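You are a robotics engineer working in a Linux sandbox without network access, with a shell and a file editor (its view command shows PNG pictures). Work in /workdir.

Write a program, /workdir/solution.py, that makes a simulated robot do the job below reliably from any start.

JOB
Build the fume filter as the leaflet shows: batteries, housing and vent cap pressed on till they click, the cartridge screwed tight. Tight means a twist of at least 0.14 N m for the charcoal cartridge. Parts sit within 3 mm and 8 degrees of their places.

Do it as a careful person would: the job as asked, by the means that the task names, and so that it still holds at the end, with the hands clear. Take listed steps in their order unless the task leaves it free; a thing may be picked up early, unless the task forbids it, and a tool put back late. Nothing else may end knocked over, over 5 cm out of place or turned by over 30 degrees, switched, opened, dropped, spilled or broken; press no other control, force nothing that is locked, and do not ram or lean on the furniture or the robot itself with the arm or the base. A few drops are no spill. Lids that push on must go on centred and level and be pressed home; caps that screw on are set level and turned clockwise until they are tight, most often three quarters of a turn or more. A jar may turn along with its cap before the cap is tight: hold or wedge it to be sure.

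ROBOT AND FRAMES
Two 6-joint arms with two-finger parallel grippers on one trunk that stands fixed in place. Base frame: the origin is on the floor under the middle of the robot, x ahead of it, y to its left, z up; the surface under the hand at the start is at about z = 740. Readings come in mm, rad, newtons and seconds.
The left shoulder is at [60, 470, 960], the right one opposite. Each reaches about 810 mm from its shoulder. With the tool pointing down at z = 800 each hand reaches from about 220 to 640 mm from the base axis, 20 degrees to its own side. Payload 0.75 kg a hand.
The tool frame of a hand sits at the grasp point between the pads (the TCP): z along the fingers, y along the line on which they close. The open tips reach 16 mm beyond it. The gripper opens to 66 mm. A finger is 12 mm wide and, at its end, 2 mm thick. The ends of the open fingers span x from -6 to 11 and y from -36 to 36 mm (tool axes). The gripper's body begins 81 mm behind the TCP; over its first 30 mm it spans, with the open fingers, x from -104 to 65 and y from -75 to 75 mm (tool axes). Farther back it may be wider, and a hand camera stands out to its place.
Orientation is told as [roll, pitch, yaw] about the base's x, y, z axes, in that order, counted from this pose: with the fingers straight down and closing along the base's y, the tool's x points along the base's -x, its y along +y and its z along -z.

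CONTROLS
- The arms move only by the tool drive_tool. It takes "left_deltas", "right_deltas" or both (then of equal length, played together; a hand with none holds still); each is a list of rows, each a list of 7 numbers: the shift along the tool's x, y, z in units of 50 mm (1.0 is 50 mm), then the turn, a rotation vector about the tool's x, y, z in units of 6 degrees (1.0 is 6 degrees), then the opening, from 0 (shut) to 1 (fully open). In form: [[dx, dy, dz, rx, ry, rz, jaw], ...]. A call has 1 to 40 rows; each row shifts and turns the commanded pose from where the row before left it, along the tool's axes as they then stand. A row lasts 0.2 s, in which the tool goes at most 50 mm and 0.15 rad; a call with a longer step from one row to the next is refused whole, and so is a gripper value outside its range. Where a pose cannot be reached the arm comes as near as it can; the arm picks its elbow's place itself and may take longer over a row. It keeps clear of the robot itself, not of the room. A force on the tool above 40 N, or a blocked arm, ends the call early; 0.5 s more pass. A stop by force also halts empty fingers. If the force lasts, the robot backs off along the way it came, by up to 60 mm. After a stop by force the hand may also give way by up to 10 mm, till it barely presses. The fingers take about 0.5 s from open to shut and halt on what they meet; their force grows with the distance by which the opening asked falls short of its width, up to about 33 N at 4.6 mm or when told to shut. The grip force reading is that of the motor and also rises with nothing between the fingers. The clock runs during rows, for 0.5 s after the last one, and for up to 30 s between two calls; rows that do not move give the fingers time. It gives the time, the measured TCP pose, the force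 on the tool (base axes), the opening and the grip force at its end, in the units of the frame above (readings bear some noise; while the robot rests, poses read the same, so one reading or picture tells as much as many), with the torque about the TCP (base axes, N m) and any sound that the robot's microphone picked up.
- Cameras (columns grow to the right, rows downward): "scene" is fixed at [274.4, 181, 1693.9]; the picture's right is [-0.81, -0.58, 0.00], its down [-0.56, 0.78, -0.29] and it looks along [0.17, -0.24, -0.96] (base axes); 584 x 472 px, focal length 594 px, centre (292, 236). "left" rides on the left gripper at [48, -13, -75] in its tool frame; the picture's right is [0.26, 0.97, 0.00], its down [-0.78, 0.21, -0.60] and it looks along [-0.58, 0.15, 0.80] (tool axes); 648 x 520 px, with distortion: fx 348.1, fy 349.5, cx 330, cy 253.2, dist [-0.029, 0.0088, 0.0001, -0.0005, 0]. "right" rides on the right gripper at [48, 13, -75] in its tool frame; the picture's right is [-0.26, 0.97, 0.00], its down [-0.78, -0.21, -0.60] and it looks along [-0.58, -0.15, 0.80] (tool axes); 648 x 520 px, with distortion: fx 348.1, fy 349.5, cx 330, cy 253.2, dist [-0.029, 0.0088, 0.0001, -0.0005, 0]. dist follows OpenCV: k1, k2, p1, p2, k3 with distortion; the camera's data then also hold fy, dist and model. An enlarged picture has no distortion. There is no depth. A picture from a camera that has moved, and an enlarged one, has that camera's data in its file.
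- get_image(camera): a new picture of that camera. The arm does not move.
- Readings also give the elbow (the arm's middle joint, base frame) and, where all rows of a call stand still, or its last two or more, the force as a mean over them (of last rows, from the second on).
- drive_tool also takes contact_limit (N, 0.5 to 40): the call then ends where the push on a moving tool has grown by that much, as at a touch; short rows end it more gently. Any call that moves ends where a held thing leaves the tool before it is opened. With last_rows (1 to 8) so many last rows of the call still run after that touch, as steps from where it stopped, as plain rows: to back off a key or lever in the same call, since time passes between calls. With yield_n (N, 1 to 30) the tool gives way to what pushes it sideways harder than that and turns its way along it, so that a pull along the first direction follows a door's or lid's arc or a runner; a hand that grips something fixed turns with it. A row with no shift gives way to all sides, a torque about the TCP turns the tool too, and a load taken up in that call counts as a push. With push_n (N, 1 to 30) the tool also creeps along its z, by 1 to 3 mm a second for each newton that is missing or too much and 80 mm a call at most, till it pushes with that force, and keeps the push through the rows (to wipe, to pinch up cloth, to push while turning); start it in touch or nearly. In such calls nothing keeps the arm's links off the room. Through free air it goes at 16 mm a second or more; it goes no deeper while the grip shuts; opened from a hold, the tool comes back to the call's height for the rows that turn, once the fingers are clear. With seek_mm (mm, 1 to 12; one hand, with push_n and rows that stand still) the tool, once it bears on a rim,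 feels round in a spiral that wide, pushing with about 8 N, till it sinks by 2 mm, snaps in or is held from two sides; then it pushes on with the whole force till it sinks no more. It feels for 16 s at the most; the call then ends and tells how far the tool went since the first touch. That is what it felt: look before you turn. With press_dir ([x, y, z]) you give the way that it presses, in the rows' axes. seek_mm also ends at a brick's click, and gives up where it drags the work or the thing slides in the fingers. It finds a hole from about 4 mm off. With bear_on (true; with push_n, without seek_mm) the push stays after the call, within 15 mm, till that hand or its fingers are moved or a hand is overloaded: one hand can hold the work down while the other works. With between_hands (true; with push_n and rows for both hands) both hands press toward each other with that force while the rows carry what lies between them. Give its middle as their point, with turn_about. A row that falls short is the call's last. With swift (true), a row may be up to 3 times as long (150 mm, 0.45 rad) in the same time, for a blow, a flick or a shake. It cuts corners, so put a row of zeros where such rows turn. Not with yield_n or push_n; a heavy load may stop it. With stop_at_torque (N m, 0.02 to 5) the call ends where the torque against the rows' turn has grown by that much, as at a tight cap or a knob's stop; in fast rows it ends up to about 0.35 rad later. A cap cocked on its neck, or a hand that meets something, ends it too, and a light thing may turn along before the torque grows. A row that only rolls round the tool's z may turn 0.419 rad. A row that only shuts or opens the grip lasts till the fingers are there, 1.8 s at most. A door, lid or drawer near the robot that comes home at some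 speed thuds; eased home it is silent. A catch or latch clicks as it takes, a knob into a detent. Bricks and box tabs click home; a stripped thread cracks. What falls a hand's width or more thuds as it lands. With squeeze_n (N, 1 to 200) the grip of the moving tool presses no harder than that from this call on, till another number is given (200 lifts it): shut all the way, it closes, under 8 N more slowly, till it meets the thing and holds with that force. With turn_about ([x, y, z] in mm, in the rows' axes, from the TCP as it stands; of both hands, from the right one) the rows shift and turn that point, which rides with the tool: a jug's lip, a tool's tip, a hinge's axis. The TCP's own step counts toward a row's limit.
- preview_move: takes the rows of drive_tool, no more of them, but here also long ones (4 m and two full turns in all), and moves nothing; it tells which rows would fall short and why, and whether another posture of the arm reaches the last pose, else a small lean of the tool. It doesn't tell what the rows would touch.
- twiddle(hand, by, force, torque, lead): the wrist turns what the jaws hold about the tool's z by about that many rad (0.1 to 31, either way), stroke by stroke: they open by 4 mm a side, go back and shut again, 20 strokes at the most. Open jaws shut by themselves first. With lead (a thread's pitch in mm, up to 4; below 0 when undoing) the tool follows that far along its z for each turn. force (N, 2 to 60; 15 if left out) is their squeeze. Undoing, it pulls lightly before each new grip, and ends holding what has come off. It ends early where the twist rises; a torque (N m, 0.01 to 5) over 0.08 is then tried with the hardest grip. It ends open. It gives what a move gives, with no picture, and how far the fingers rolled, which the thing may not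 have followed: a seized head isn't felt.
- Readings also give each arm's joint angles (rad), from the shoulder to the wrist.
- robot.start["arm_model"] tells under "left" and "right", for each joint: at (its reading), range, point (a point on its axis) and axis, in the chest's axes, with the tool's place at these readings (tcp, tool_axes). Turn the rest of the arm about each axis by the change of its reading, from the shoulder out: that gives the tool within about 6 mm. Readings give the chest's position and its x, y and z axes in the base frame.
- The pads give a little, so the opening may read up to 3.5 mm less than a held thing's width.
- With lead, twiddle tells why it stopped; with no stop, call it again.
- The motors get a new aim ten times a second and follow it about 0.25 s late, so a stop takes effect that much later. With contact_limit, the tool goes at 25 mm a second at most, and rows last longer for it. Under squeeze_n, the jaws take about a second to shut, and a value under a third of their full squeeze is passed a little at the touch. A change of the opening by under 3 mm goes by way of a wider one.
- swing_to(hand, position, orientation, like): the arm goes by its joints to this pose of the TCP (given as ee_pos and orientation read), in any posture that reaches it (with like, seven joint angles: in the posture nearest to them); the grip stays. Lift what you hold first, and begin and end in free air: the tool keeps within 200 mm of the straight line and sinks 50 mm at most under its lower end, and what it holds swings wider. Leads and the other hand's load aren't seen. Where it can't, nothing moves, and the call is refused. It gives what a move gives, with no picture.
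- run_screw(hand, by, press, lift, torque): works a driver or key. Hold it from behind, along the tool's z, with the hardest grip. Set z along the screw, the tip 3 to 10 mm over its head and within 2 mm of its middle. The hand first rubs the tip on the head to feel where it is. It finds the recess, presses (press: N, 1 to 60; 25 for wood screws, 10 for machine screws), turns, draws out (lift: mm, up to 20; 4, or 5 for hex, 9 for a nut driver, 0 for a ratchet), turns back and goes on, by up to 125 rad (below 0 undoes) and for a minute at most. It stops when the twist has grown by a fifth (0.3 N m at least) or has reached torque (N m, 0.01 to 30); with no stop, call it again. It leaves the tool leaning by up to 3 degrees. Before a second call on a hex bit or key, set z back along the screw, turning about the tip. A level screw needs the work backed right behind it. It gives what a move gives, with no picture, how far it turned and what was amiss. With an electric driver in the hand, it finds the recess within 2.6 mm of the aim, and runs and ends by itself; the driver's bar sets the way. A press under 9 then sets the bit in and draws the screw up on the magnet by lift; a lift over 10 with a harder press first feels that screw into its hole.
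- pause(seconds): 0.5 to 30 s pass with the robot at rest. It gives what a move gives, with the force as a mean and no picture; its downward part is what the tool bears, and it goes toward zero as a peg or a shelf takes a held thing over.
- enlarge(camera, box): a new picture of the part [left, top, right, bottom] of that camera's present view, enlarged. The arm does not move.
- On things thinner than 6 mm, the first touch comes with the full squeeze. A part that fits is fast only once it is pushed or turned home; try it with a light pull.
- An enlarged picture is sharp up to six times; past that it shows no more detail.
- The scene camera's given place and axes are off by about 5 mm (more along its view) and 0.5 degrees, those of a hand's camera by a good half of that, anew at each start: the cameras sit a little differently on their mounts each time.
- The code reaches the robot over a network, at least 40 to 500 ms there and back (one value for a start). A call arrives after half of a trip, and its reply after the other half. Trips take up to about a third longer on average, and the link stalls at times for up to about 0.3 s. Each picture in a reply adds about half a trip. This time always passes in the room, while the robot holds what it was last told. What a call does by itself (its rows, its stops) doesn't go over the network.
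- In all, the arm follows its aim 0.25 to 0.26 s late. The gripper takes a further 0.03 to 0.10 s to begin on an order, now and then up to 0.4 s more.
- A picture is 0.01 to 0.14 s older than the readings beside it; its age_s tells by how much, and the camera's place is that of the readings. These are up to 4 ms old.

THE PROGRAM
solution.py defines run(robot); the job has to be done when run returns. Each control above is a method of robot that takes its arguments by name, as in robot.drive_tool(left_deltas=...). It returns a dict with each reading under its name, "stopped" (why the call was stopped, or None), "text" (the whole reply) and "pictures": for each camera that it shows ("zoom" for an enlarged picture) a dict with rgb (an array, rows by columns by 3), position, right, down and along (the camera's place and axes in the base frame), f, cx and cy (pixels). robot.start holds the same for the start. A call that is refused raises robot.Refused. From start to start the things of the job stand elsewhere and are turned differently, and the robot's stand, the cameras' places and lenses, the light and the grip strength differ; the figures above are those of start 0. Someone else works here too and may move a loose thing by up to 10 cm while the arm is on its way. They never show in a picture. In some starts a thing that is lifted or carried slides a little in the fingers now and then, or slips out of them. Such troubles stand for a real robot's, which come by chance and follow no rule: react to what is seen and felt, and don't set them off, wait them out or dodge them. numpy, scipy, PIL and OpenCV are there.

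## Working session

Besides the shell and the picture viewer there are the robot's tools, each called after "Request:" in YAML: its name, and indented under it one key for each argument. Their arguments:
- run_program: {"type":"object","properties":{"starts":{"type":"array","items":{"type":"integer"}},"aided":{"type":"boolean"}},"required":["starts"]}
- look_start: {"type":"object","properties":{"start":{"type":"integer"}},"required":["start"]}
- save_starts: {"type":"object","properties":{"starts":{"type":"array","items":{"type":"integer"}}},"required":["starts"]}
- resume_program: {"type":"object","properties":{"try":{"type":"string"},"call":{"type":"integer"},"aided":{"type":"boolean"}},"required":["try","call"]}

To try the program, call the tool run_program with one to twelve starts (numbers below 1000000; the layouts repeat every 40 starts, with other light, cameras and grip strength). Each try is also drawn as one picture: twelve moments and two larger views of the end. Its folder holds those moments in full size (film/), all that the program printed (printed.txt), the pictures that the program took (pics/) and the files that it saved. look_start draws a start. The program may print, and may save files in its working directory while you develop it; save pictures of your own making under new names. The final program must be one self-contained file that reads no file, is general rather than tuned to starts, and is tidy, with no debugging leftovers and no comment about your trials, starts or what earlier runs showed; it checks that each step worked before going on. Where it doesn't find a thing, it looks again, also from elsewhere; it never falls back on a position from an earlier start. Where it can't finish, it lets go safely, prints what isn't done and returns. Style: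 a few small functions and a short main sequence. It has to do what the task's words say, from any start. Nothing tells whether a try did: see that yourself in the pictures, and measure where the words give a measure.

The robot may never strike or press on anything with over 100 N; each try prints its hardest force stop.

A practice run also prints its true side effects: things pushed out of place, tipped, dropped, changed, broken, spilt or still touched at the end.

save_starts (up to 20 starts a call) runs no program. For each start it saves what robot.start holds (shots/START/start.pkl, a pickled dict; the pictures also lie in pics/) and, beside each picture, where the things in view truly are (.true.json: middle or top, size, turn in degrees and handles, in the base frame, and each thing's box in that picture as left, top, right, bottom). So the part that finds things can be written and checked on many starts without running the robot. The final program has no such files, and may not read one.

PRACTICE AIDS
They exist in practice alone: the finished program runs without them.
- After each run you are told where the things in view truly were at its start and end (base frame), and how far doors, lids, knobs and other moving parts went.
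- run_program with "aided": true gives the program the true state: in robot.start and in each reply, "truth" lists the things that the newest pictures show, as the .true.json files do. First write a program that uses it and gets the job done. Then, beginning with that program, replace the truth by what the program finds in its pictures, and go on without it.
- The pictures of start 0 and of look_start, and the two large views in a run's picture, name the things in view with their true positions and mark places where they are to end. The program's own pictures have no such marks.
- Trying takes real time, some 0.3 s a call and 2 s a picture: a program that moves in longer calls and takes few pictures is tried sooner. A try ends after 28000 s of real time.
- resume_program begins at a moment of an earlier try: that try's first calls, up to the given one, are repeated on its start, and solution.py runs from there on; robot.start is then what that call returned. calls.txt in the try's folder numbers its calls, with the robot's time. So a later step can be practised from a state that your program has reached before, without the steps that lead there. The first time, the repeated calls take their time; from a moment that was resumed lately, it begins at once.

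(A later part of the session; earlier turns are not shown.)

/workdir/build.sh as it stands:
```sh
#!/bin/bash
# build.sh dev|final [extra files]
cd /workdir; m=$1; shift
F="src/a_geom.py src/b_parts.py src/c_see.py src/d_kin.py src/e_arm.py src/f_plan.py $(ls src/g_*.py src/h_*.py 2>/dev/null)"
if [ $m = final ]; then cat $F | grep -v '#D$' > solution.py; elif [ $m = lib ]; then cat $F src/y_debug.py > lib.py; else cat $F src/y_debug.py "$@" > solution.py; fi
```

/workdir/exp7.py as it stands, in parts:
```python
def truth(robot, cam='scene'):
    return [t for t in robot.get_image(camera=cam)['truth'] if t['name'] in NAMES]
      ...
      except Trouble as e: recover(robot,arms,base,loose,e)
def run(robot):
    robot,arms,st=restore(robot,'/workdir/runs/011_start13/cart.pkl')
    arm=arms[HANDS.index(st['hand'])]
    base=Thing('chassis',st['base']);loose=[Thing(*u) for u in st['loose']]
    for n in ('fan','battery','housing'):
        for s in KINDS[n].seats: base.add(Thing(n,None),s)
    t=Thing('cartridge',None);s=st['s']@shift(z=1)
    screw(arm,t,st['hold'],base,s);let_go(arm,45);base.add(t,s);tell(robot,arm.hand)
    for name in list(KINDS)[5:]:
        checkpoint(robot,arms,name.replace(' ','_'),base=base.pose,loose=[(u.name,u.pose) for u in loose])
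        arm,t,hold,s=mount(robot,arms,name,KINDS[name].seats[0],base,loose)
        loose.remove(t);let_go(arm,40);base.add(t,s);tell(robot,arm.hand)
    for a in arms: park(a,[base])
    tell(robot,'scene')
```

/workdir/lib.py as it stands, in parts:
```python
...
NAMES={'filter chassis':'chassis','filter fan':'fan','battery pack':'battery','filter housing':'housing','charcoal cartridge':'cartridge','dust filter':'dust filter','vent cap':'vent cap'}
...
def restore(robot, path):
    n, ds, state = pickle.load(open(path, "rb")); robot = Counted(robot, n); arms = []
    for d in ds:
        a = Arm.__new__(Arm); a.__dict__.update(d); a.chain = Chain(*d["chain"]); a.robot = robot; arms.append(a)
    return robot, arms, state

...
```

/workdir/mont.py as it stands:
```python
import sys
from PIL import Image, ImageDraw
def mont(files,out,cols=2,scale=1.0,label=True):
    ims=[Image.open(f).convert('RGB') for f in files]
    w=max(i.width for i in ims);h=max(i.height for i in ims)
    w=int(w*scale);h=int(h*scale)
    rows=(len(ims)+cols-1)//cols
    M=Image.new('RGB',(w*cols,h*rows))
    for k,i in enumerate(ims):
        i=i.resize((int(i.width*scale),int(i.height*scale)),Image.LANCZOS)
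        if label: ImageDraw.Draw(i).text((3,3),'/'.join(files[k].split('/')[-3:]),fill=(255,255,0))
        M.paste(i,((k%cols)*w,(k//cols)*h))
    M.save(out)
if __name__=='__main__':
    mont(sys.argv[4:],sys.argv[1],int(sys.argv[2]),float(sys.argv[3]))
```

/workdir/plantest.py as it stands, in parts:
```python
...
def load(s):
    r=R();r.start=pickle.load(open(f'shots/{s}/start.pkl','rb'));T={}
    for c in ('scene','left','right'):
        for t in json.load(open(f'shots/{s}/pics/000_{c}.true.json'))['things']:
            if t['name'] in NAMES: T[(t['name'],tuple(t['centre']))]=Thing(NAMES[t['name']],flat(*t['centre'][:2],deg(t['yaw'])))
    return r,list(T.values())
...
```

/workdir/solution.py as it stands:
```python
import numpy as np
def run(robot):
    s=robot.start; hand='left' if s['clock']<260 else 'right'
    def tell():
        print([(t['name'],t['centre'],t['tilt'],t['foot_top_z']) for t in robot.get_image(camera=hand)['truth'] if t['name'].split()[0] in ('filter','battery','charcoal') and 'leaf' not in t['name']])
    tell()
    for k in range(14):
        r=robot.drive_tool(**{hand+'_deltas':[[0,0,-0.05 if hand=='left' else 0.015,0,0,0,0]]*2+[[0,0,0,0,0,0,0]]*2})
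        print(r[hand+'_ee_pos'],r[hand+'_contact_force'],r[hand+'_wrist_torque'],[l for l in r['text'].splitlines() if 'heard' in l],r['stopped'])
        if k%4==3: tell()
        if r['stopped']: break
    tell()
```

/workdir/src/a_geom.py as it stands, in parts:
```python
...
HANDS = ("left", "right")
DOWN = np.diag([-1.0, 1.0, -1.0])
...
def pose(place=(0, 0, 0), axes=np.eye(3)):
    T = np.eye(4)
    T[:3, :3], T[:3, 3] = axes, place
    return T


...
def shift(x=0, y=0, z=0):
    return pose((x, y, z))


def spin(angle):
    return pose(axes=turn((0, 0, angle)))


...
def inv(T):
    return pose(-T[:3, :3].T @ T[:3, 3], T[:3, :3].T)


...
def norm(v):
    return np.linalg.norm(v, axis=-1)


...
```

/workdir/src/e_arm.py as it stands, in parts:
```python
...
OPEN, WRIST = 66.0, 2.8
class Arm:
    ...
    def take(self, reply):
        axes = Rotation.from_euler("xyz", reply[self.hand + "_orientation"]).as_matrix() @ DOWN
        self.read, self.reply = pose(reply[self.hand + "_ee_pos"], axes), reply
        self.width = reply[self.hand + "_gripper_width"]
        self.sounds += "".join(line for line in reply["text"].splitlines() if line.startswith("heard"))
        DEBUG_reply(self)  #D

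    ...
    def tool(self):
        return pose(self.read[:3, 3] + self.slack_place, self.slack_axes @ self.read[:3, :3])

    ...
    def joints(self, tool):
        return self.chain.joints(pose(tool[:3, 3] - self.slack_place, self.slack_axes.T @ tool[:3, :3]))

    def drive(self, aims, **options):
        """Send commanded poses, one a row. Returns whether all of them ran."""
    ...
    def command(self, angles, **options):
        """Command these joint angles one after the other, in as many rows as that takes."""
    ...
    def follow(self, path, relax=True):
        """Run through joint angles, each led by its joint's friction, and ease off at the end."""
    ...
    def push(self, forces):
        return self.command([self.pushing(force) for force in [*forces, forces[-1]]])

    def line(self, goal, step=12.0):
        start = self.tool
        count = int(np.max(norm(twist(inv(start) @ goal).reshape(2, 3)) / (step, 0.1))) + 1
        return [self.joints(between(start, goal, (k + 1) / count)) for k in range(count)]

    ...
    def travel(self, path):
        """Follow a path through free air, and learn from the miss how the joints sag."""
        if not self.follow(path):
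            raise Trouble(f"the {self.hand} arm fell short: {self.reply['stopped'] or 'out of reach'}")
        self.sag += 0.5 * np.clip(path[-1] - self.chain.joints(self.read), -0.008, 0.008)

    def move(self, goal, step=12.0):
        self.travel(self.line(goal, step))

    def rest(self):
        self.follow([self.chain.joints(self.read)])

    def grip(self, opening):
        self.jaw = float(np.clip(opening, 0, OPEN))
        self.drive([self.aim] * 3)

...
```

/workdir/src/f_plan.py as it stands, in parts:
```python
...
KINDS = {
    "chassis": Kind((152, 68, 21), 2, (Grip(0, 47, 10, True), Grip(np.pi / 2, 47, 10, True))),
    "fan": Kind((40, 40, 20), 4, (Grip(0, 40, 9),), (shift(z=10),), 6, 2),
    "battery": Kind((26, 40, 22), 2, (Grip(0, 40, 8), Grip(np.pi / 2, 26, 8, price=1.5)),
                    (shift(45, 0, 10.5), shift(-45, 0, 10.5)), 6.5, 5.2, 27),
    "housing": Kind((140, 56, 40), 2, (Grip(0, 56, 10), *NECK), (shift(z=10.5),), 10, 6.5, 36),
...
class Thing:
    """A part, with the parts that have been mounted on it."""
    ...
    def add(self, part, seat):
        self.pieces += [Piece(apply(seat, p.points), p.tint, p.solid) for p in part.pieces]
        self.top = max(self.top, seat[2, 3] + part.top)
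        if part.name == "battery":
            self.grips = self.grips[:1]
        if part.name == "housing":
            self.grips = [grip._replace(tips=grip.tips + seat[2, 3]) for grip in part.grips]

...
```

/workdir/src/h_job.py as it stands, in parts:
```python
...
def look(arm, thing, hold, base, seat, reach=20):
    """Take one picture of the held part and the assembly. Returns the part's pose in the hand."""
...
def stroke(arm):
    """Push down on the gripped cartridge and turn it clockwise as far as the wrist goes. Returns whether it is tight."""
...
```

```bash
cd /workdir && cat runs/021_start13/printed.txt runs/022_start13/printed.txt | cut -c1-300
```

```text
[('filter chassis', [330.0, -1.0, 750.0], 0, [740.0, 761.0]), ('filter fan', [330.0, -2.0, 761.0], 0, [751.0, 771.0]), ('battery pack', [302.0, 34.0, 763.0], 1, [751.0, 774.0]), ('battery pack', [358.0, -37.0, 763.0], 1, [751.0, 774.0]), ('filter housing', [330.0, -1.0, 771.0], 0, [751.0, 791.0]), (
[335.7, 5.6, 776.5] [2.2, -2.7, 5.7] [-0.21, -0.03, -0.04] [] None
[335.6, 5.7, 776.5] [8.2, -13.3, 1.9] [-0.25, -0.2, 0.0] [] None
[334.5, 7.2, 776.6] [9.0, -14.0, -1.9] [-0.17, -0.02, 0.02] [] None
[333.0, 10.6, 776.8] [8.1, -14.0, -4.7] [-0.13, 0.0, -0.01] [] None
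[('filter chassis', [328.0, 4.0, 750.0], 0, [740.0, 761.0]), ('filter fan', [328.0, 3.0, 761.0], 0, [751.0, 771.0]), ('battery pack', [300.0, 39.0, 763.0], 1, [751.0, 774.0]), ('battery pack', [356.0, -32.0, 763.0], 1, [751.0, 774.0]), ('filter housing', [328.0, 4.0, 771.0], 0, [751.0, 791.0]), ('ch
[330.7, 14.1, 776.7] [7.8, -13.0, -5.6] [-0.21, -0.01, 0.01] [] None
[328.7, 17.1, 776.7] [8.4, -12.2, -7.9] [-0.4, -0.13, 0.05] [] None
[326.9, 19.9, 776.8] [7.4, -10.9, -11.0] [-0.46, -0.2, 0.02] [] None
[324.8, 22.3, 777.1] [6.2, -10.7, -13.5] [-0.36, -0.19, 0.04] [] None
[('filter chassis', [320.0, 16.0, 751.0], 0, [740.0, 762.0]), ('filter fan', [320.0, 16.0, 761.0], 0, [751.0, 771.0]), ('battery pack', [291.0, 52.0, 763.0], 1, [751.0, 775.0]), ('battery pack', [348.0, -19.0, 763.0], 1, [751.0, 774.0]), ('filter housing', [320.0, 16.0, 771.0], 0, [751.0, 792.0]), (
[322.8, 25.7, 778.0] [7.7, -11.2, -14.6] [-0.21, -0.14, -0.01] [] None
[321.1, 27.7, 778.5] [7.3, -13.2, -15.7] [-0.24, -0.16, 0.02] [] None
[320.1, 29.3, 779.2] [9.2, -14.3, -17.7] [-0.31, -0.16, 0.01] [] None
[319.3, 30.4, 779.6] [10.0, -15.8, -19.2] [-0.36, -0.22, -0.02] [] None
[('filter chassis', [314.0, 25.0, 753.0], 2, [740.0, 767.0]), ('filter fan', [314.0, 25.0, 764.0], 2, [753.0, 774.0]), ('battery pack', [286.0, 60.0, 767.0], 2, [755.0, 779.0]), ('battery pack', [342.0, -10.0, 764.0], 3, [752.0, 776.0]), ('filter housing', [314.0, 25.0, 774.0], 2, [751.0, 796.0]), (
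[317.6, 32.6, 779.3] [12.1, -18.0, -21.2] [-0.38, -0.23, -0.04] [] None
[316.3, 34.9, 778.7] [13.2, -21.8, -22.4] [-0.39, -0.24, -0.03] [] None
[('filter chassis', [311.0, 30.0, 752.0], 1, [740.0, 765.0]), ('filter fan', [311.0, 29.0, 763.0], 1, [752.0, 773.0]), ('battery pack', [283.0, 65.0, 765.0], 2, [754.0, 777.0]), ('battery pack', [339.0, -6.0, 764.0], 2, [752.0, 775.0]), ('filter housing', [311.0, 29.0, 773.0], 1, [751.0, 795.0]), ('
[('filter chassis', [330.0, -1.0, 750.0], 0, [740.0, 761.0]), ('filter housing', [330.0, -2.0, 771.0], 0, [751.0, 791.0]), ('charcoal cartridge', [330.0, -2.0, 816.0], 0, [788.0, 845.0])]
[328.7, 3.9, 830.0] [1.4, 3.4, 14.4] [-0.08, -0.33, 0.03] [] None
[328.7, 3.9, 830.0] [-2.6, -4.5, 15.0] [0.03, -0.34, 0.05] [] None
[328.7, 3.9, 830.0] [-2.2, -4.5, 15.5] [-0.1, -0.28, 0.05] [] None
[328.8, 4.0, 829.9] [-0.6, -2.5, 17.6] [-0.17, -0.22, 0.01] [] None
[('filter chassis', [330.0, -1.0, 750.0], 0, [740.0, 761.0]), ('filter housing', [330.0, -2.0, 771.0], 0, [751.0, 791.0]), ('charcoal cartridge', [330.0, -2.0, 816.0], 0, [788.0, 845.0])]
[328.8, 4.0, 829.9] [1.6, 4.0, 22.3] [-0.45, 0.02, 0.05] [] None
[328.9, 4.1, 829.9] [1.0, 2.5, 23.5] [-0.44, 0.04, 0.05] [] None
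[329.0, 4.3, 829.8] [1.3, 2.1, 25.7] [-0.38, 0.25, 0.07] [] None
[329.0, 4.3, 829.8] [1.0, 1.5, 26.0] [-0.41, 0.31, 0.08] [] None
[('filter chassis', [330.0, -1.0, 750.0], 0, [740.0, 761.0]), ('filter housing', [330.0, -2.0, 771.0], 0, [751.0, 791.0]), ('charcoal cartridge', [331.0, -1.0, 816.0], 0, [788.0, 845.0])]
[329.0, 4.5, 829.8] [-0.2, -1.4, 28.5] [-0.39, 0.36, 0.02] [] None
[329.1, 4.7, 829.8] [-2.2, -2.0, 29.8] [-0.33, 0.36, 0.05] [] None
[329.2, 5.0, 829.3] [0.3, 0.0, 30.9] [-0.34, 0.31, 0.04] [] None
[329.1, 5.1, 828.9] [-0.5, -1.4, 31.0] [-0.31, 0.37, 0.08] [] None
[('filter chassis', [330.0, -1.0, 750.0], 0, [740.0, 761.0]), ('filter housing', [331.0, -1.0, 771.0], 0, [751.0, 791.0]), ('charcoal cartridge', [331.0, -1.0, 816.0], 0, [788.0, 845.0])]
[329.2, 5.2, 828.7] [-2.6, -5.4, 30.4] [-0.37, 0.37, 0.07] [] None
[329.2, 5.4, 828.5] [-3.5, -7.1, 30.6] [-0.37, 0.36, 0.04] [] None
[('filter chassis', [330.0, -1.0, 750.0], 0, [740.0, 761.0]), ('filter housing', [331.0, -1.0, 771.0], 0, [751.0, 791.0]), ('charcoal cartridge', [331.0, -1.0, 816.0], 0, [788.0, 845.0])]
```

```bash
cd /workdir && grep -A16 "PLAN move" runs/011_start3/printed.txt | cut -c1-260; python3 - <<'EOF'
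s=open('exp7.py').read()
i=s.index('def run')
head=s[:i]+'''def brief(robot,arm):
    print('   T',[(NAMES[t['name']][:4],t['centre'],t['yaw'],t['tilt'],t['foot_top_z'][0]) for t in truth(robot,arm.hand) if NAMES[t['name']] in('chassis','housing','cartridge')])
def state(arm,tag=''):
    r=arm.reply;print('  ',tag,r[arm.hand+'_ee_pos'],r[arm.hand+'_contact_force'],r[arm.hand+'_wrist_torque'],arm.width)
def setup(robot,path='/workdir/runs/011_start13/cart.pkl'):
    robot,arms,st=restore(robot,path)
    arm=arms[HANDS.index(st['hand'])]
    base=Thing('chassis',st['base']);loose=[Thing(*u) for u in st['loose']]
    for n in ('fan','battery','housing'):
        for s in KINDS[n].seats: base.add(Thing(n,None),s)
    return robot,arms,arm,base,loose,Thing('cartridge',None),st['s']@shift(z=1),st['hold']
'''
open('head7.py','w').write(head)
open('exp8.py','w').write('''def run(robot):
    robot,arms,arm,base,loose,t,s,hold=setup(robot)
    stroke(arm)
    low=arm.tool
    for h in (2,4,6,9,13):
        arm.sounds=''
        for k in range(6):
            arm.follow(arm.line(shift(z=h+2*k)@low,3),relax=False)
            if arm.tool[2,3]-low[2,3]>h-0.5: break
        state(arm,'up %d'%h);brief(robot,arm)
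        arm.follow(arm.line(shift(z=-2)@low,3),relax=False)
        for f in (4,8,12,16):
            arm.push([f]);state(arm,f)
            if 'snap' in arm.sounds: break
        brief(robot,arm)
        if 'snap' in arm.sounds: break
''')
EOF
./build.sh dev head7.py exp8.py
```

```text
PLAN move 1.8L24/47(1.1,1.4)
  #1      sight chassis 0.76 moved [-0.7 -0.8 0.0 | 0.0 0.0 0.0] slack [0.0 -0.0 -3.0 | 0.8 -2.2 -2.7]
  #2      sight chassis 0.79 moved [0.1 -0.1 0.0 | 0.0 0.0 0.0] slack [-0.0 0.0 -2.8 | 0.8 -2.3 -2.7]
    pick chassis 18 [0.4 0.5 1.7 | -0.1 0.2 -0.2]
  #3      sight chassis 0.73 moved [-0.0 0.0 0.0 | 0.0 0.0 0.0] slack [0.0 0.0 -2.6 | 0.8 -2.2 -2.7]
    pick chassis 4 [0.9 0.1 -1.1 | -0.2 -0.1 -0.0]
    gripped 46.5 33.1
  #4      held chassis 0.73 change [-0.2 0.0 0.3 | 0.7 0.6 0.1] width 46.5
      >> 31.3 left ['stopped in row 5 (left hand): the held thing left the tool; the commanded pose is now the measured one']
TROUBLE the left arm fell short: stopped in row 5 (left hand): the held thing left the tool; the commanded pose is now the measured one
TRUTH [('chassis', [476.0, 55.0, 750.0], -175.0, 0, [740.0, 761.0]), ('fan', [354.0, -121.0, 750.0], 140.0, 0, [740.0, 760.0]), ('dust filter', [506.0, 141.0, 750.0], 1.0, 0, [740.0, 760.0]), ('battery', [451.0, -248.0, 751.0], 90.0, 0, [740.0, 762.0]), ('batt
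PLAN fan 3.4L32/40(0.9,1.3) True 22
  #5      sight fan 0.95 moved [-0.5 3.3 0.0 | 0.0 0.0 -0.0] slack [0.0 0.0 -1.0 | 1.0 -2.4 -3.6]
  #6      sight fan 0.93 moved [-0.3 0.2 0.0 | 0.0 0.0 0.0] slack [0.0 0.0 -0.8 | 1.1 -2.4 -3.7]
    pick fan 18 [0.7 1.0 1.6 | 0.2 -0.1 0.2]
  #7      sight fan 0.85 moved [0.0 0.1 0.0 | 0.0 0.0 0.0] slack [0.0 0.0 -0.7 | 1.3 -2.1 -3.7]
    pick fan 0 [-0.3 0.5 -3.8 | 0.2 0.5 0.0]
```

Request:
resume_program:
  try: "011_start13"
  call: 198
  aided: true

```text
start 13: the program ran to its end; ended at 351 s after 59 calls; force stops 0; side effects: fume can is still touched; picture: runs/023_start13/film.png
truly, at the start (base frame, mm): filter chassis middle [330.0, -1.0, 750.0], turned 129.0 degrees; filter fan middle [458.0, 105.0, 750.0], turned 88.0 degrees; dust filter middle [297.0, 144.0, 750.0], turned -94.0 degrees; battery pack middle [453.0, -65.0, 751.0], turned -62.0 degrees; battery pack middle [556.0, -146.0, 751.0], turned -134.0 degrees; filter housing middle [565.0, -17.0, 760.0], turned 97.0 degrees; charcoal cartridge middle [443.0, -139.0, 768.0], turned 168.0 degrees; vent cap middle [299.0, -158.0, 752.0], turned 63.0 degrees; locating cone middle [338.0, 287.0, 748.0], turned 90.0 degrees; pouring gate middle [430.0, 303.0, 749.0], turned -70.0 degrees; locating cone middle [350.0, 341.0, 748.0], turned 90.0 degrees; locating cone middle [338.0, 395.0, 748.0], turned 90.0 degrees; printed tram middle [438.0, 375.0, 751.0], turned -98.0 degrees; parting bed middle [533.0, 355.0, 751.0], turned -87.0 degrees
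truly, at the end (base frame, mm): filter chassis middle [330.0, -1.0, 750.0], turned 128.0 degrees; dust filter middle [297.0, 144.0, 750.0], turned -94.0 degrees; filter housing middle [330.0, -2.0, 771.0], turned 128.0 degrees; charcoal cartridge middle [330.0, -2.0, 816.0], turned 23.0 degrees; vent cap middle [299.0, -158.0, 752.0], turned 63.0 degrees; locating cone middle [338.0, 395.0, 748.0], turned 90.0 degrees; locating cone middle [350.0, 341.0, 748.0], turned 90.0 degrees; locating cone middle [338.0, 287.0, 748.0], turned 90.0 degrees; printed tram middle [438.0, 375.0, 751.0], turned -98.0 degrees; pouring gate middle [430.0, 303.0, 749.0], turned -70.0 degrees; parting bed middle [533.0, 355.0, 751.0], turned -87.0 degrees; short mould wall middle [319.0, 755.0, 773.0], turned -90.0 degrees; filter leaflet middle [752.0, -44.0, 873.0], turned -92.0 degrees; short mould wall middle [365.0, 755.0, 773.0], turned -90.0 degrees; long mould wall middle [411.0, 755.0, 773.0], turned -90.0 degrees; slotted block middle [388.0, 755.0, 749.0], turned -90.0 degrees
30.0, -1.0, 750.0], 128.0, 0, 740.0), ('hous', [330.0, -2.0, 776.0], 128.0, 0, 756.0), ('cart', [331.0, -1.0, 821.0], 24.0, 0, 793.0)]
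   4 [328.3, 4.0, 830.2] [2.9, 5.2, 12.4] [-0.34, 0.12, -0.05] 48.5
   8 [328.2, 3.9, 830.2] [-1.7, -1.6, 11.3] [0.15, -0.12, 0.0] 48.5
   12 [328.2, 3.9, 830.2] [-0.3, 0.2, 14.7] [0.04, 0.03, 0.0] 48.5
   16 [328.2, 3.9, 830.2] [3.3, 4.4, 20.4] [-0.17, 0.25, 0.02] 48.5
   T [('chas', [330.0, -1.0, 750.0], 128.0, 0, 740.0), ('hous', [330.0, -2.0, 771.0], 128.0, 0, 751.0), ('cart', [330.0, -2.0, 816.0], 24.0, 0, 788.0)]
   up 6 [328.6, 4.4, 837.1] [0.0, -1.1, -6.8] [0.17, -0.11, 0.03] 48.5
   T [('chas', [330.0, -1.0, 750.0], 128.0, 0, 740.0), ('hous', [330.0, -2.0, 778.0], 128.0, 0, 758.0), ('cart', [331.0, -1.0, 823.0], 24.0, 0, 794.0)]
   4 [328.7, 4.1, 830.0] [1.1, 1.7, 10.6] [-0.15, 0.11, 0.04] 48.5
   8 [328.7, 4.1, 830.0] [2.9, 7.6, 16.4] [-0.48, 0.01, -0.02] 48.5
   12 [328.7, 4.1, 830.0] [-0.6, -0.8, 15.1] [0.13, -0.18, -0.08] 48.5
   16 [328.6, 4.0, 829.9] [4.8, 8.8, 20.3] [-0.26, 0.24, -0.02] 48.5
   T [('chas', [330.0, -1.0, 750.0], 128.0, 0, 740.0), ('hous', [330.0, -2.0, 771.0], 128.0, 0, 751.0), ('cart', [330.0, -2.0, 816.0], 24.0, 0, 788.0)]
   up 9 [328.2, 3.1, 840.8] [0.4, 0.6, -7.7] [0.19, -0.11, 0.02] 48.5
   T [('chas', [330.0, -1.0, 750.0], 128.0, 0, 740.0), ('hous', [330.0, -2.0, 782.0], 128.0, 0, 762.0), ('cart', [330.0, -2.0, 827.0], 24.0, 0, 798.0)]
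   4 [328.4, 3.9, 830.1] [0.0, -1.2, 8.6] [-0.08, 0.17, -0.02] 48.1
   8 [328.6, 4.0, 830.0] [1.1, 1.9, 13.8] [-0.36, 0.18, 0.01] 48.1
   12 [328.6, 4.0, 830.0] [-1.6, -0.5, 14.6] [0.04, 0.06, 0.0] 48.1
   16 [328.6, 4.0, 829.9] [3.7, 4.4, 19.3] [-0.06, 0.25, 0.01] 48.1
   T [('chas', [330.0, -1.0, 750.0], 128.0, 0, 740.0), ('hous', [330.0, -2.0, 771.0], 128.0, 0, 751.0), ('cart', [330.0, -2.0, 816.0], 23.0, 0, 788.0)]
   up 13 [328.8, 4.0, 845.4] [2.1, 2.9, -6.3] [0.18, -0.11, 0.0] 48.1
   T [('chas', [330.0, -1.0, 750.0], 128.0, 0, 740.0), ('hous', [330.0, -2.0, 786.0], 128.0, 0, 766.0), ('cart', [330.0, -2.0, 831.0], 23.0, 0, 803.0)]
   4 [328.4, 4.0, 830.2] [3.2, 5.5, 12.9] [-0.11, 0.54, 0.02] 48.1
   8 [328.4, 4.0, 830.2] [-2.1, -5.1, 9.3] [0.37, -0.13, -0.01] 48.1
   12 [328.4, 4.0, 830.1] [0.5, -0.7, 12.5] [0.18, 0.06, -0.05] 48.1
   16 [328.3, 3.9, 830.1] [5.5, 9.3, 19.7] [-0.17, 0.37, 0.02] 48.1
   T [('chas', [330.0, -1.0, 750.0], 128.0, 0, 740.0), ('hous', [330.0, -2.0, 771.0], 128.0, 0, 751.0), ('cart', [330.0, -2.0, 816.0], 23.0, 0, 788.0)]
```

```bash
cd /workdir && cat runs/023_start13/printed.txt | cut -c1-300
```

```text
      >> 294.0 right ['heard: pop']
    twists 0.00 0.02 0.06 0.03 0.05 0.07 0.03 0.03 0.05 0.08 0.05 0.05 0.07 [7.3, 12.1, 16.4] 48.5
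   up 2 [328.7, 3.8, 832.9] [-0.6, -1.9, -5.0] [0.18, -0.12, -0.04] 48.5
   T [('chas', [330.0, -1.0, 750.0], 128.0, 0, 740.0), ('hous', [330.0, -2.0, 773.0], 128.0, 0, 753.0), ('cart', [330.0, -2.0, 819.0], 24.0, 0, 790.0)]
   4 [328.7, 3.9, 830.3] [-2.2, -3.5, 10.5] [0.03, -0.02, 0.02] 48.5
   8 [328.7, 3.9, 830.2] [3.2, 6.6, 16.0] [-0.47, -0.01, 0.01] 48.5
   12 [328.6, 3.9, 830.2] [4.6, 8.5, 17.8] [-0.39, 0.06, -0.03] 48.5
   16 [328.6, 3.9, 830.2] [-0.9, -1.0, 17.0] [0.01, -0.3, -0.04] 48.5
   T [('chas', [330.0, -1.0, 750.0], 128.0, 0, 740.0), ('hous', [330.0, -2.0, 771.0], 128.0, 0, 751.0), ('cart', [330.0, -2.0, 816.0], 24.0, 0, 788.0)]
   up 4 [328.7, 4.2, 835.2] [-0.7, -0.6, -5.7] [0.2, -0.15, 0.02] 48.5
   T [('chas', [330.0, -1.0, 750.0], 128.0, 0, 740.0), ('hous', [330.0, -2.0, 776.0], 128.0, 0, 756.0), ('cart', [331.0, -1.0, 821.0], 24.0, 0, 793.0)]
   4 [328.3, 4.0, 830.2] [2.9, 5.2, 12.4] [-0.34, 0.12, -0.05] 48.5
   8 [328.2, 3.9, 830.2] [-1.7, -1.6, 11.3] [0.15, -0.12, 0.0] 48.5
   12 [328.2, 3.9, 830.2] [-0.3, 0.2, 14.7] [0.04, 0.03, 0.0] 48.5
   16 [328.2, 3.9, 830.2] [3.3, 4.4, 20.4] [-0.17, 0.25, 0.02] 48.5
   T [('chas', [330.0, -1.0, 750.0], 128.0, 0, 740.0), ('hous', [330.0, -2.0, 771.0], 128.0, 0, 751.0), ('cart', [330.0, -2.0, 816.0], 24.0, 0, 788.0)]
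   up 6 [328.6, 4.4, 837.1] [0.0, -1.1, -6.8] [0.17, -0.11, 0.03] 48.5
   T [('chas', [330.0, -1.0, 750.0], 128.0, 0, 740.0), ('hous', [330.0, -2.0, 778.0], 128.0, 0, 758.0), ('cart', [331.0, -1.0, 823.0], 24.0, 0, 794.0)]
   4 [328.7, 4.1, 830.0] [1.1, 1.7, 10.6] [-0.15, 0.11, 0.04] 48.5
   8 [328.7, 4.1, 830.0] [2.9, 7.6, 16.4] [-0.48, 0.01, -0.02] 48.5
   12 [328.7, 4.1, 830.0] [-0.6, -0.8, 15.1] [0.13, -0.18, -0.08] 48.5
   16 [328.6, 4.0, 829.9] [4.8, 8.8, 20.3] [-0.26, 0.24, -0.02] 48.5
   T [('chas', [330.0, -1.0, 750.0], 128.0, 0, 740.0), ('hous', [330.0, -2.0, 771.0], 128.0, 0, 751.0), ('cart', [330.0, -2.0, 816.0], 24.0, 0, 788.0)]
   up 9 [328.2, 3.1, 840.8] [0.4, 0.6, -7.7] [0.19, -0.11, 0.02] 48.5
   T [('chas', [330.0, -1.0, 750.0], 128.0, 0, 740.0), ('hous', [330.0, -2.0, 782.0], 128.0, 0, 762.0), ('cart', [330.0, -2.0, 827.0], 24.0, 0, 798.0)]
   4 [328.4, 3.9, 830.1] [0.0, -1.2, 8.6] [-0.08, 0.17, -0.02] 48.1
   8 [328.6, 4.0, 830.0] [1.1, 1.9, 13.8] [-0.36, 0.18, 0.01] 48.1
   12 [328.6, 4.0, 830.0] [-1.6, -0.5, 14.6] [0.04, 0.06, 0.0] 48.1
   16 [328.6, 4.0, 829.9] [3.7, 4.4, 19.3] [-0.06, 0.25, 0.01] 48.1
   T [('chas', [330.0, -1.0, 750.0], 128.0, 0, 740.0), ('hous', [330.0, -2.0, 771.0], 128.0, 0, 751.0), ('cart', [330.0, -2.0, 816.0], 23.0, 0, 788.0)]
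   up 13 [328.8, 4.0, 845.4] [2.1, 2.9, -6.3] [0.18, -0.11, 0.0] 48.1
   T [('chas', [330.0, -1.0, 750.0], 128.0, 0, 740.0), ('hous', [330.0, -2.0, 786.0], 128.0, 0, 766.0), ('cart', [330.0, -2.0, 831.0], 23.0, 0, 803.0)]
   4 [328.4, 4.0, 830.2] [3.2, 5.5, 12.9] [-0.11, 0.54, 0.02] 48.1
   8 [328.4, 4.0, 830.2] [-2.1, -5.1, 9.3] [0.37, -0.13, -0.01] 48.1
   12 [328.4, 4.0, 830.1] [0.5, -0.7, 12.5] [0.18, 0.06, -0.05] 48.1
   16 [328.3, 3.9, 830.1] [5.5, 9.3, 19.7] [-0.17, 0.37, 0.02] 48.1
   T [('chas', [330.0, -1.0, 750.0], 128.0, 0, 740.0), ('hous', [330.0, -2.0, 771.0], 128.0, 0, 751.0), ('cart', [330.0, -2.0, 816.0], 23.0, 0, 788.0)]
```

```bash
cd /workdir
cat > lay2.py <<'EOF'
import json,pickle,numpy as np
for s in range(20):
    T=json.load(open(f'shots/{s}/pics/000_scene.true.json'))
    T=T if isinstance(T,list) else T.get('things',T)
    c=[t for t in T if 'chassis' in t['name']]
    st=pickle.load(open(f'shots/{s}/start.pkl','rb'))
    sh=[np.add(st['arm_model'][h]['point'][1],st['chest position']) for h in ('left','right')]
    if not c: print(s,'hidden');continue
    c=c[0];p=np.array(c.get('centre',c.get('middle')))
    print(s,p[:2],c.get('yaw'),[round(float(np.linalg.norm(p[:2]-x[:2]))) for x in sh],sh[0].round())
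EOF
python3 lay2.py
cat > exp8.py <<'EOF'
def run(robot):
    robot,arms,arm,base,loose,t,s,hold=setup(robot)
    stroke(arm);arm.rest();brief(robot,arm)
    arm.grip(OPEN)
    def goal(z):
        return min((base.pose@spin(a)@pose((0,0,41+16+z),DOWN)@shift(-3.75) for a in(np.pi/2,-np.pi/2)),key=lambda T:abs(arm.joints(T)[5]))
    arm.move(goal(15));brief(robot,arm);arm.move(goal(6))
    arm.sounds=''
    arm.follow(arm.line(goal(-2),2.5),relax=False);state(arm,'down')
    for f in (3,6,9,12,15,18,21,24):
        arm.push([f]);state(arm,f)
        if 'snap' in arm.sounds: break
    brief(robot,arm)
    arm.move(goal(10));brief(robot,arm)
EOF
./build.sh dev head7.py exp8.py
```

```text
0 [424.  88.] -176.0 [528, 666] [ 60. 470. 960.]
1 [426. 110.] -87.0 [513, 686] [ 60. 470. 960.]
2 [ 470. -115.] 111.0 [714, 542] [ 60. 470. 960.]
3 [490.  45.] -174.0 [605, 671] [ 60. 470. 960.]
4 [377.  46.] -154.0 [529, 606] [ 60. 470. 960.]
5 [405.  26.] -177.0 [562, 604] [ 60. 470. 960.]
6 [389.  25.] 3.0 [553, 594] [ 60. 470. 960.]
7 [430. -38.] 106.0 [629, 569] [ 60. 470. 960.]
8 [411. -21.] -97.0 [604, 570] [ 60. 470. 960.]
9 [341.   7.] -2.0 [542, 554] [ 60. 470. 960.]
10 [511.   4.] -176.0 [648, 654] [ 60. 470. 960.]
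11 [475. -57.] 87.0 [671, 585] [ 60. 470. 960.]
12 [495. -88.] -163.0 [708, 579] [ 60. 470. 960.]
13 [330.  -1.] 129.0 [543, 541] [ 60. 470. 960.]
14 [382.  24.] -177.0 [550, 590] [ 60. 470. 960.]
15 [488.   9.] -11.0 [629, 642] [ 60. 470. 960.]
16 [519.  30.] 162.0 [636, 679] [ 60. 470. 960.]
17 [ 446. -118.] 9.0 [704, 522] [ 60. 470. 960.]
18 [484.  69.] 133.0 [584, 686] [ 60. 470. 960.]
19 [435.  -7.] -78.0 [607, 596] [ 60. 470. 960.]
```

Request:
resume_program:
  try: "011_start13"
  call: 198
  aided: true

```text
start 13: the program ran to its end; ended at 319 s after 24 calls; force stops 0; side effects: none; picture: runs/024_start13/film.png
truly, at the start (base frame, mm): filter chassis middle [330.0, -1.0, 750.0], turned 129.0 degrees; filter fan middle [458.0, 105.0, 750.0], turned 88.0 degrees; dust filter middle [297.0, 144.0, 750.0], turned -94.0 degrees; battery pack middle [453.0, -65.0, 751.0], turned -62.0 degrees; battery pack middle [556.0, -146.0, 751.0], turned -134.0 degrees; filter housing middle [565.0, -17.0, 760.0], turned 97.0 degrees; charcoal cartridge middle [443.0, -139.0, 768.0], turned 168.0 degrees; vent cap middle [299.0, -158.0, 752.0], turned 63.0 degrees; locating cone middle [338.0, 287.0, 748.0], turned 90.0 degrees; pouring gate middle [430.0, 303.0, 749.0], turned -70.0 degrees; locating cone middle [350.0, 341.0, 748.0], turned 90.0 degrees; locating cone middle [338.0, 395.0, 748.0], turned 90.0 degrees; printed tram middle [438.0, 375.0, 751.0], turned -98.0 degrees; parting bed middle [533.0, 355.0, 751.0], turned -87.0 degrees
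truly, at the end (base frame, mm): filter chassis middle [330.0, -1.0, 750.0], turned 128.0 degrees; dust filter middle [297.0, 144.0, 750.0], turned -94.0 degrees; filter housing middle [330.0, -1.0, 771.0], turned 128.0 degrees; charcoal cartridge middle [330.0, -1.0, 816.0], turned 24.0 degrees; locating cone middle [338.0, 395.0, 748.0], turned 90.0 degrees; locating cone middle [350.0, 341.0, 748.0], turned 90.0 degrees; locating cone middle [338.0, 287.0, 748.0], turned 90.0 degrees; printed tram middle [438.0, 375.0, 751.0], turned -98.0 degrees; pouring gate middle [430.0, 303.0, 749.0], turned -70.0 degrees; parting bed middle [533.0, 355.0, 751.0], turned -87.0 degrees; short mould wall middle [319.0, 755.0, 773.0], turned -90.0 degrees; filter leaflet middle [752.0, -44.0, 873.0], turned -92.0 degrees; short mould wall middle [365.0, 755.0, 773.0], turned -90.0 degrees; long mould wall middle [411.0, 755.0, 773.0], turned -90.0 degrees; slotted block middle [388.0, 755.0, 749.0], turned -90.0 degrees
      >> 294.0 right ['heard: pop']
    twists 0.00 0.02 0.06 0.04 0.05 0.06 0.04 0.03 0.05 0.08 0.05 0.05 0.02 [1.2, 1.4, 11.5] 48.5
   T [('chas', [330.0, -1.0, 750.0], 128.0, 0, 740.0), ('hous', [330.0, -2.0, 773.0], 128.0, 0, 753.0), ('cart', [330.0, -2.0, 818.0], 24.0, 0, 790.0)]
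   T [('chas', [330.0, -1.0, 750.0], 128.0, 0, 740.0), ('hous', [330.0, -2.0, 772.0], 128.0, 0, 752.0), ('cart', [330.0, -2.0, 817.0], 24.0, 0, 789.0)]
      >> 315.8 right ['heard: snap']
   down [330.5, 5.3, 799.4] [-0.4, 0.3, 7.7] [-0.46, 0.01, -0.05] 65.9
   3 [330.5, 5.4, 799.4] [-3.5, -4.0, 10.6] [-0.23, -0.13, -0.07] 65.9
   T [('chas', [330.0, -1.0, 750.0], 128.0, 0, 740.0), ('hous', [330.0, -1.0, 771.0], 128.0, 0, 751.0), ('cart', [330.0, -1.0, 816.0], 24.0, 0, 788.0)]
   T [('chas', [330.0, -1.0, 750.0], 128.0, 0, 740.0), ('hous', [330.0, -1.0, 771.0], 128.0, 0, 751.0), ('cart', [330.0, -1.0, 816.0], 24.0, 0, 788.0)]
```

```bash
cd /workdir
cat > exp8.py <<'EOF'
def run(robot):
    robot,arms,arm,base,loose,t,s,hold=setup(robot)
    for k in range(3):
        arm.take(robot.twiddle(hand=arm.hand,by=15,force=8,torque=0.3,lead=3));state(arm);brief(robot,arm)
        if 'tight' in arm.reply['text'] or 'twist' in arm.reply['text']: break
EOF
./build.sh dev head7.py exp8.py
```

```text
(no output)
```

Request:
resume_program:
  try: "011_start13"
  call: 198
  aided: true

```text
start 13: the program ran to its end; ended at 472 s after 6 calls; force stops 0; side effects: none; picture: runs/025_start13/film.png
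truly, at the start (base frame, mm): filter chassis middle [330.0, -1.0, 750.0], turned 129.0 degrees; filter fan middle [458.0, 105.0, 750.0], turned 88.0 degrees; dust filter middle [297.0, 144.0, 750.0], turned -94.0 degrees; battery pack middle [453.0, -65.0, 751.0], turned -62.0 degrees; battery pack middle [556.0, -146.0, 751.0], turned -134.0 degrees; filter housing middle [565.0, -17.0, 760.0], turned 97.0 degrees; charcoal cartridge middle [443.0, -139.0, 768.0], turned 168.0 degrees; vent cap middle [299.0, -158.0, 752.0], turned 63.0 degrees; locating cone middle [338.0, 287.0, 748.0], turned 90.0 degrees; pouring gate middle [430.0, 303.0, 749.0], turned -70.0 degrees; locating cone middle [350.0, 341.0, 748.0], turned 90.0 degrees; locating cone middle [338.0, 395.0, 748.0], turned 90.0 degrees; printed tram middle [438.0, 375.0, 751.0], turned -98.0 degrees; parting bed middle [533.0, 355.0, 751.0], turned -87.0 degrees
truly, at the end (base frame, mm): filter chassis middle [331.0, -1.0, 750.0], turned 128.0 degrees; dust filter middle [297.0, 144.0, 750.0], turned -94.0 degrees; filter housing middle [331.0, -1.0, 771.0], turned 129.0 degrees; charcoal cartridge middle [331.0, -1.0, 815.0], turned -101.0 degrees; vent cap middle [299.0, -158.0, 752.0], turned 63.0 degrees; locating cone middle [338.0, 395.0, 748.0], turned 90.0 degrees; locating cone middle [350.0, 341.0, 748.0], turned 90.0 degrees; locating cone middle [338.0, 287.0, 748.0], turned 90.0 degrees; printed tram middle [438.0, 375.0, 751.0], turned -98.0 degrees; pouring gate middle [430.0, 303.0, 749.0], turned -70.0 degrees; parting bed middle [533.0, 355.0, 751.0], turned -87.0 degrees; short mould wall middle [319.0, 755.0, 773.0], turned -90.0 degrees; filter leaflet middle [752.0,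 -44.0, 873.0], turned -92.0 degrees; short mould wall middle [365.0, 755.0, 773.0], turned -90.0 degrees; long mould wall middle [411.0, 755.0, 773.0], turned -90.0 degrees; slotted block middle [388.0, 755.0, 749.0], turned -90.0 degrees
      >> 348.4 right ['fingers rolled: 3.002', 'strokes: 5']
    [325.9, 7.4, 800.0] [-0.5, 5.2, 6.0] [-0.23, -0.06, 0.01] 65.7
   T [('chas', [331.0, -1.0, 750.0], 128.0, 0, 740.0), ('hous', [331.0, -1.0, 771.0], 128.0, 0, 751.0), ('cart', [331.0, -1.0, 816.0], 21.0, 0, 788.0)]
      >> 409.3 right ['fingers rolled: 0.052', 'strokes: 3']
    [331.8, 8.5, 819.3] [3.0, 4.7, 1.7] [-0.18, 0.18, -0.06] 65.9
   T [('chas', [331.0, -2.0, 750.0], 128.0, 0, 740.0), ('hous', [331.0, -2.0, 771.0], 129.0, 0, 751.0), ('cart', [331.0, -2.0, 816.0], 14.0, 0, 788.0)]
      >> 472.1 right ['fingers rolled: 2.147', 'strokes: 4']
    [330.4, 6.4, 813.9] [-2.4, -3.1, 1.4] [0.09, 0.0, 0.01] 65.9
   T [('chas', [331.0, -1.0, 750.0], 128.0, 0, 740.0), ('hous', [331.0, -1.0, 771.0], 129.0, 0, 751.0), ('cart', [331.0, -1.0, 815.0], -101.0, 0, 787.0)]
```

```bash
cd /workdir && cat > exp8.py <<'EOF'
def run(robot):
    robot,arms,arm,base,loose,t,s,hold=setup(robot)
    cw=np.r_[np.zeros(5),arm.chain.sense];middle=shift(*-hold[:2,3])@hold
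    arm.drive([arm.aim]*5,squeeze_n=7);arm.rest();state(arm)
    for n in range(4):
        q=arm.chain.joints(arm.read)+arm.sag;tw=[0]
        while q@cw<WRIST and tw[-1]<0.42 and sum(x>0.16 for x in tw)<8:
            step=0.05 if tw[-1]>0.14 else 0.3
            arm.command([q+step*a*cw for a in(.5,1,1)]);q+=step*cw
            tw.append(-np.dot(arm.reply[arm.hand+"_wrist_torque"],arm.read[:3,2]))
        print(' '.join('%.2f'%x for x in tw),arm.reply['right_grasp_force']);state(arm);brief(robot,arm)
        hold=look(arm,t,hold,base,s)
        if sum(x>0.16 for x in tw)>=8: break
        stands = base.pose @ s @ shift(z=(inv(base.pose @ s) @ arm.tool @ hold)[2, 3])
        arm.grip(OPEN)
        q = arm.joints(stands @ inv(middle))
        arm.travel([np.r_[q[:5], a] for a in np.linspace(arm.chain.joints(arm.read)[5], -WRIST * arm.chain.sense, 40)])
        hold = pose((inv(arm.tool) @ stands)[:3, 3] * (1, 0, 1), middle[:3, :3]);print('off',(inv(arm.tool) @ stands)[:3, 3])
        arm.grip(0);arm.grip(0)
    arm.drive([arm.aim]*5,squeeze_n=16);tw=[0]
    while len(tw)<12 and tw[-1]<0.42:
        q+=0.05*cw;arm.command([q]*2);tw.append(-np.dot(arm.reply[arm.hand+"_wrist_torque"],arm.read[:3,2]))
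    print(' '.join('%.2f'%x for x in tw),arm.reply['right_grasp_force']);state(arm);brief(robot,arm)
    arm.grip(OPEN);brief(robot,arm)
EOF
./build.sh dev head7.py exp8.py
```

```text
(no output)
```

Request:
resume_program:
  try: "011_start13"
  call: 198
  aided: true

```text
start 13: the program ran to its end; ended at 438 s after 89 calls; force stops 0; side effects: none; picture: runs/026_start13/film.png
truly, at the start (base frame, mm): filter chassis middle [330.0, -1.0, 750.0], turned 129.0 degrees; filter fan middle [458.0, 105.0, 750.0], turned 88.0 degrees; dust filter middle [297.0, 144.0, 750.0], turned -94.0 degrees; battery pack middle [453.0, -65.0, 751.0], turned -62.0 degrees; battery pack middle [556.0, -146.0, 751.0], turned -134.0 degrees; filter housing middle [565.0, -17.0, 760.0], turned 97.0 degrees; charcoal cartridge middle [443.0, -139.0, 768.0], turned 168.0 degrees; vent cap middle [299.0, -158.0, 752.0], turned 63.0 degrees; locating cone middle [338.0, 287.0, 748.0], turned 90.0 degrees; pouring gate middle [430.0, 303.0, 749.0], turned -70.0 degrees; locating cone middle [350.0, 341.0, 748.0], turned 90.0 degrees; locating cone middle [338.0, 395.0, 748.0], turned 90.0 degrees; printed tram middle [438.0, 375.0, 751.0], turned -98.0 degrees; parting bed middle [533.0, 355.0, 751.0], turned -87.0 degrees
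truly, at the end (base frame, mm): filter chassis middle [329.0, -4.0, 750.0], turned 122.0 degrees; dust filter middle [297.0, 144.0, 750.0], turned -94.0 degrees; filter housing middle [329.0, -4.0, 771.0], turned 122.0 degrees; charcoal cartridge middle [329.0, -4.0, 812.0], turned 132.0 degrees; vent cap middle [299.0, -158.0, 752.0], turned 63.0 degrees; locating cone middle [338.0, 395.0, 748.0], turned 90.0 degrees; locating cone middle [350.0, 341.0, 748.0], turned 90.0 degrees; locating cone middle [338.0, 287.0, 748.0], turned 90.0 degrees; printed tram middle [438.0, 375.0, 751.0], turned -98.0 degrees; pouring gate middle [430.0, 303.0, 749.0], turned -70.0 degrees; parting bed middle [533.0, 355.0, 751.0], turned -87.0 degrees; short mould wall middle [319.0, 755.0, 773.0], turned -90.0 degrees; filter leaflet middle [752.0, -44.0, 873.0], turned -92.0 degrees; short mould wall middle [365.0, 755.0, 773.0], turned -90.0 degrees; long mould wall middle [411.0, 755.0, 773.0], turned -90.0 degrees; slotted block middle [388.0, 755.0, 749.0], turned -90.0 degrees
    [328.0, 2.6, 829.5] [-4.7, -6.2, -2.2] [0.06, -0.15, 0.01] 49.4
0.00 0.01 0.05 0.01 0.06 0.04 0.05 -0.01 0.00 0.06 -0.00 5.8
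    [328.5, 3.1, 829.5] [4.5, 5.7, -2.3] [-0.13, 0.2, 0.0] 49.3
   T [('chas', [331.0, -1.0, 751.0], 128.0, 0, 740.0), ('hous', [331.0, -1.0, 771.0], 128.0, 0, 751.0), ('cart', [330.0, -2.0, 817.0], 22.0, 0, 788.0)]
  #1      held cartridge 0.59 change [-0.1 -0.0 0.0 | 0.0 -0.4 -0.8] width 49.3
  #2      sight chassis 0.74 moved [-0.3 -1.5 0.0 | 0.0 0.0 0.0] slack [0.0 0.0 -2.9 | -1.3 1.0 -2.5]
    look cartridge [-0.3 0.4 3.2 | 1.0 -0.1 -172.3] [4.5, 5.7, -2.3]
off [-1.7  0.4 45.4]
0.00 0.01 0.04 0.09 0.05 0.01 0.05 0.05 0.09 0.09 0.13 0.05 0.02 0.01 0.04 0.03 0.05 0.03 0.04 0.05 4.8
    [328.8, 4.0, 832.4] [-3.0, -4.3, -3.0] [0.05, -0.02, 0.05] 49.4
   T [('chas', [331.0, -1.0, 750.0], 128.0, 0, 740.0), ('hous', [331.0, -1.0, 771.0], 128.0, 0, 751.0), ('cart', [331.0, -1.0, 814.0], 53.0, 0, 786.0)]
  #3      held cartridge 0.78 change [-1.3 0.1 -0.5 | 0.0 -0.8 0.7] width 49.4
  #4      sight chassis 0.71 moved [0.7 -0.4 0.0 | 0.0 0.0 0.0] slack [0.0 0.0 -2.6 | -1.2 1.1 -2.3]
    look cartridge [-0.1 -0.0 2.0 | -0.0 -0.2 -166.5] [-3.0, -4.3, -3.0]
off [-0.6  0.2 42.7]
0.00 0.06 0.02 0.04 0.05 0.04 0.06 0.06 0.04 0.05 0.01 0.05 0.07 0.05 0.07 0.08 0.16 0.24 0.20 0.20 0.26 0.28 0.30 0.13 0.11 0.20 6.2
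    [329.2, 4.9, 828.8] [0.9, 2.5, 0.0] [0.08, 0.02, 0.2] 49.4
   T [('chas', [330.0, -3.0, 751.0], 125.0, 0, 740.0), ('hous', [330.0, -3.0, 771.0], 125.0, 0, 751.0), ('cart', [330.0, -3.0, 812.0], 134.0, 0, 783.0)]
  #5      held cartridge 0.81 change [3.1 -0.0 -1.7 | 0.1 -0.5 0.6] width 49.4
  #6      sight chassis 0.77 moved [-1.5 1.9 0.0 | 0.0 0.0 0.0] slack [0.0 -0.0 -2.8 | -1.2 1.1 0.4]
    look cartridge [-0.1 0.2 -0.5 | 0.3 -0.1 -166.0] [0.9, 2.5, 0.0]
0.00 0.26 0.23 0.25 0.21 0.25 0.23 0.22 0.25 0.20 0.23 0.28 14.1
    [329.4, 4.7, 828.8] [2.3, 4.3, -0.5] [-0.12, 0.26, 0.28] 48.1
   T [('chas', [329.0, -4.0, 751.0], 122.0, 0, 740.0), ('hous', [329.0, -4.0, 771.0], 122.0, 0, 751.0), ('cart', [329.0, -4.0, 812.0], 131.0, 0, 783.0)]
   T [('chas', [329.0, -4.0, 750.0], 122.0, 0, 740.0), ('hous', [329.0, -4.0, 771.0], 122.0, 0, 751.0), ('cart', [329.0, -4.0, 812.0], 132.0, 0, 783.0)]
```

```bash
cd /workdir
python3 - <<'EOF'
import pickle,numpy as np
for s in range(20):
    p=pickle.load(open(f'shots/{s}/start.pkl','rb'))['pictures']['scene']
    print(s,np.round(p['position']),np.round(p['along'],2),round(p['f']),p['rgb'].shape,[k for k in p if k in('dist','fy')])
EOF
python3 mont.py tmp/a.png 5 0.66 $(for s in $(seq 0 19); do echo shots/$s/pics/000_scene.png; done)
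```

```text
0 [ 274.  181. 1694.] [ 0.17 -0.24 -0.96] 594 (472, 584, 3) []
1 [ 272.  135. 1735.] [ 0.13 -0.02 -0.99] 448 (472, 584, 3) []
2 [ 197. -692. 1378.] [ 0.29  0.72 -0.64] 648 (472, 584, 3) []
3 [ 135. -115. 1693.] [ 0.34  0.16 -0.93] 536 (472, 584, 3) []
4 [ 123.   84. 1719.] [ 0.23 -0.04 -0.97] 479 (472, 584, 3) []
5 [ 133.  -73. 1677.] [ 0.27  0.12 -0.95] 470 (472, 584, 3) []
6 [ 162.  -74. 1706.] [ 0.21  0.11 -0.97] 456 (472, 584, 3) []
7 [ 218.  176. 1734.] [ 0.2  -0.27 -0.94] 548 (472, 584, 3) []
8 [ 264. -206. 1679.] [ 0.12  0.16 -0.98] 480 (472, 584, 3) []
9 [ 107. -100. 2080.] [ 0.22  0.09 -0.97] 648 (472, 584, 3) []
10 [ 234.   42. 1779.] [ 0.2  -0.02 -0.98] 421 (472, 584, 3) []
11 [ 123.   31. 1685.] [ 0.28  0.05 -0.96] 554 (472, 584, 3) []
12 [ 114.  102. 1695.] [ 0.29 -0.09 -0.95] 474 (472, 584, 3) []
13 [ 238.   19. 1736.] [ 0.12 -0.02 -0.99] 451 (472, 584, 3) []
14 [ 230.  -40. 1760.] [ 0.16 -0.04 -0.99] 510 (472, 584, 3) []
15 [ 147.  -74. 1679.] [ 0.28  0.09 -0.96] 495 (472, 584, 3) []
16 [ 146.   -7. 1741.] [ 0.22  0.07 -0.97] 433 (472, 584, 3) []
17 [  62.   40. 2074.] [ 0.23 -0.03 -0.97] 648 (472, 584, 3) []
18 [ 233.  268. 1684.] [ 0.19 -0.22 -0.96] 561 (472, 584, 3) []
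19 [ 221.  386. 1687.] [ 0.19 -0.39 -0.9 ] 576 (472, 584, 3) []
```

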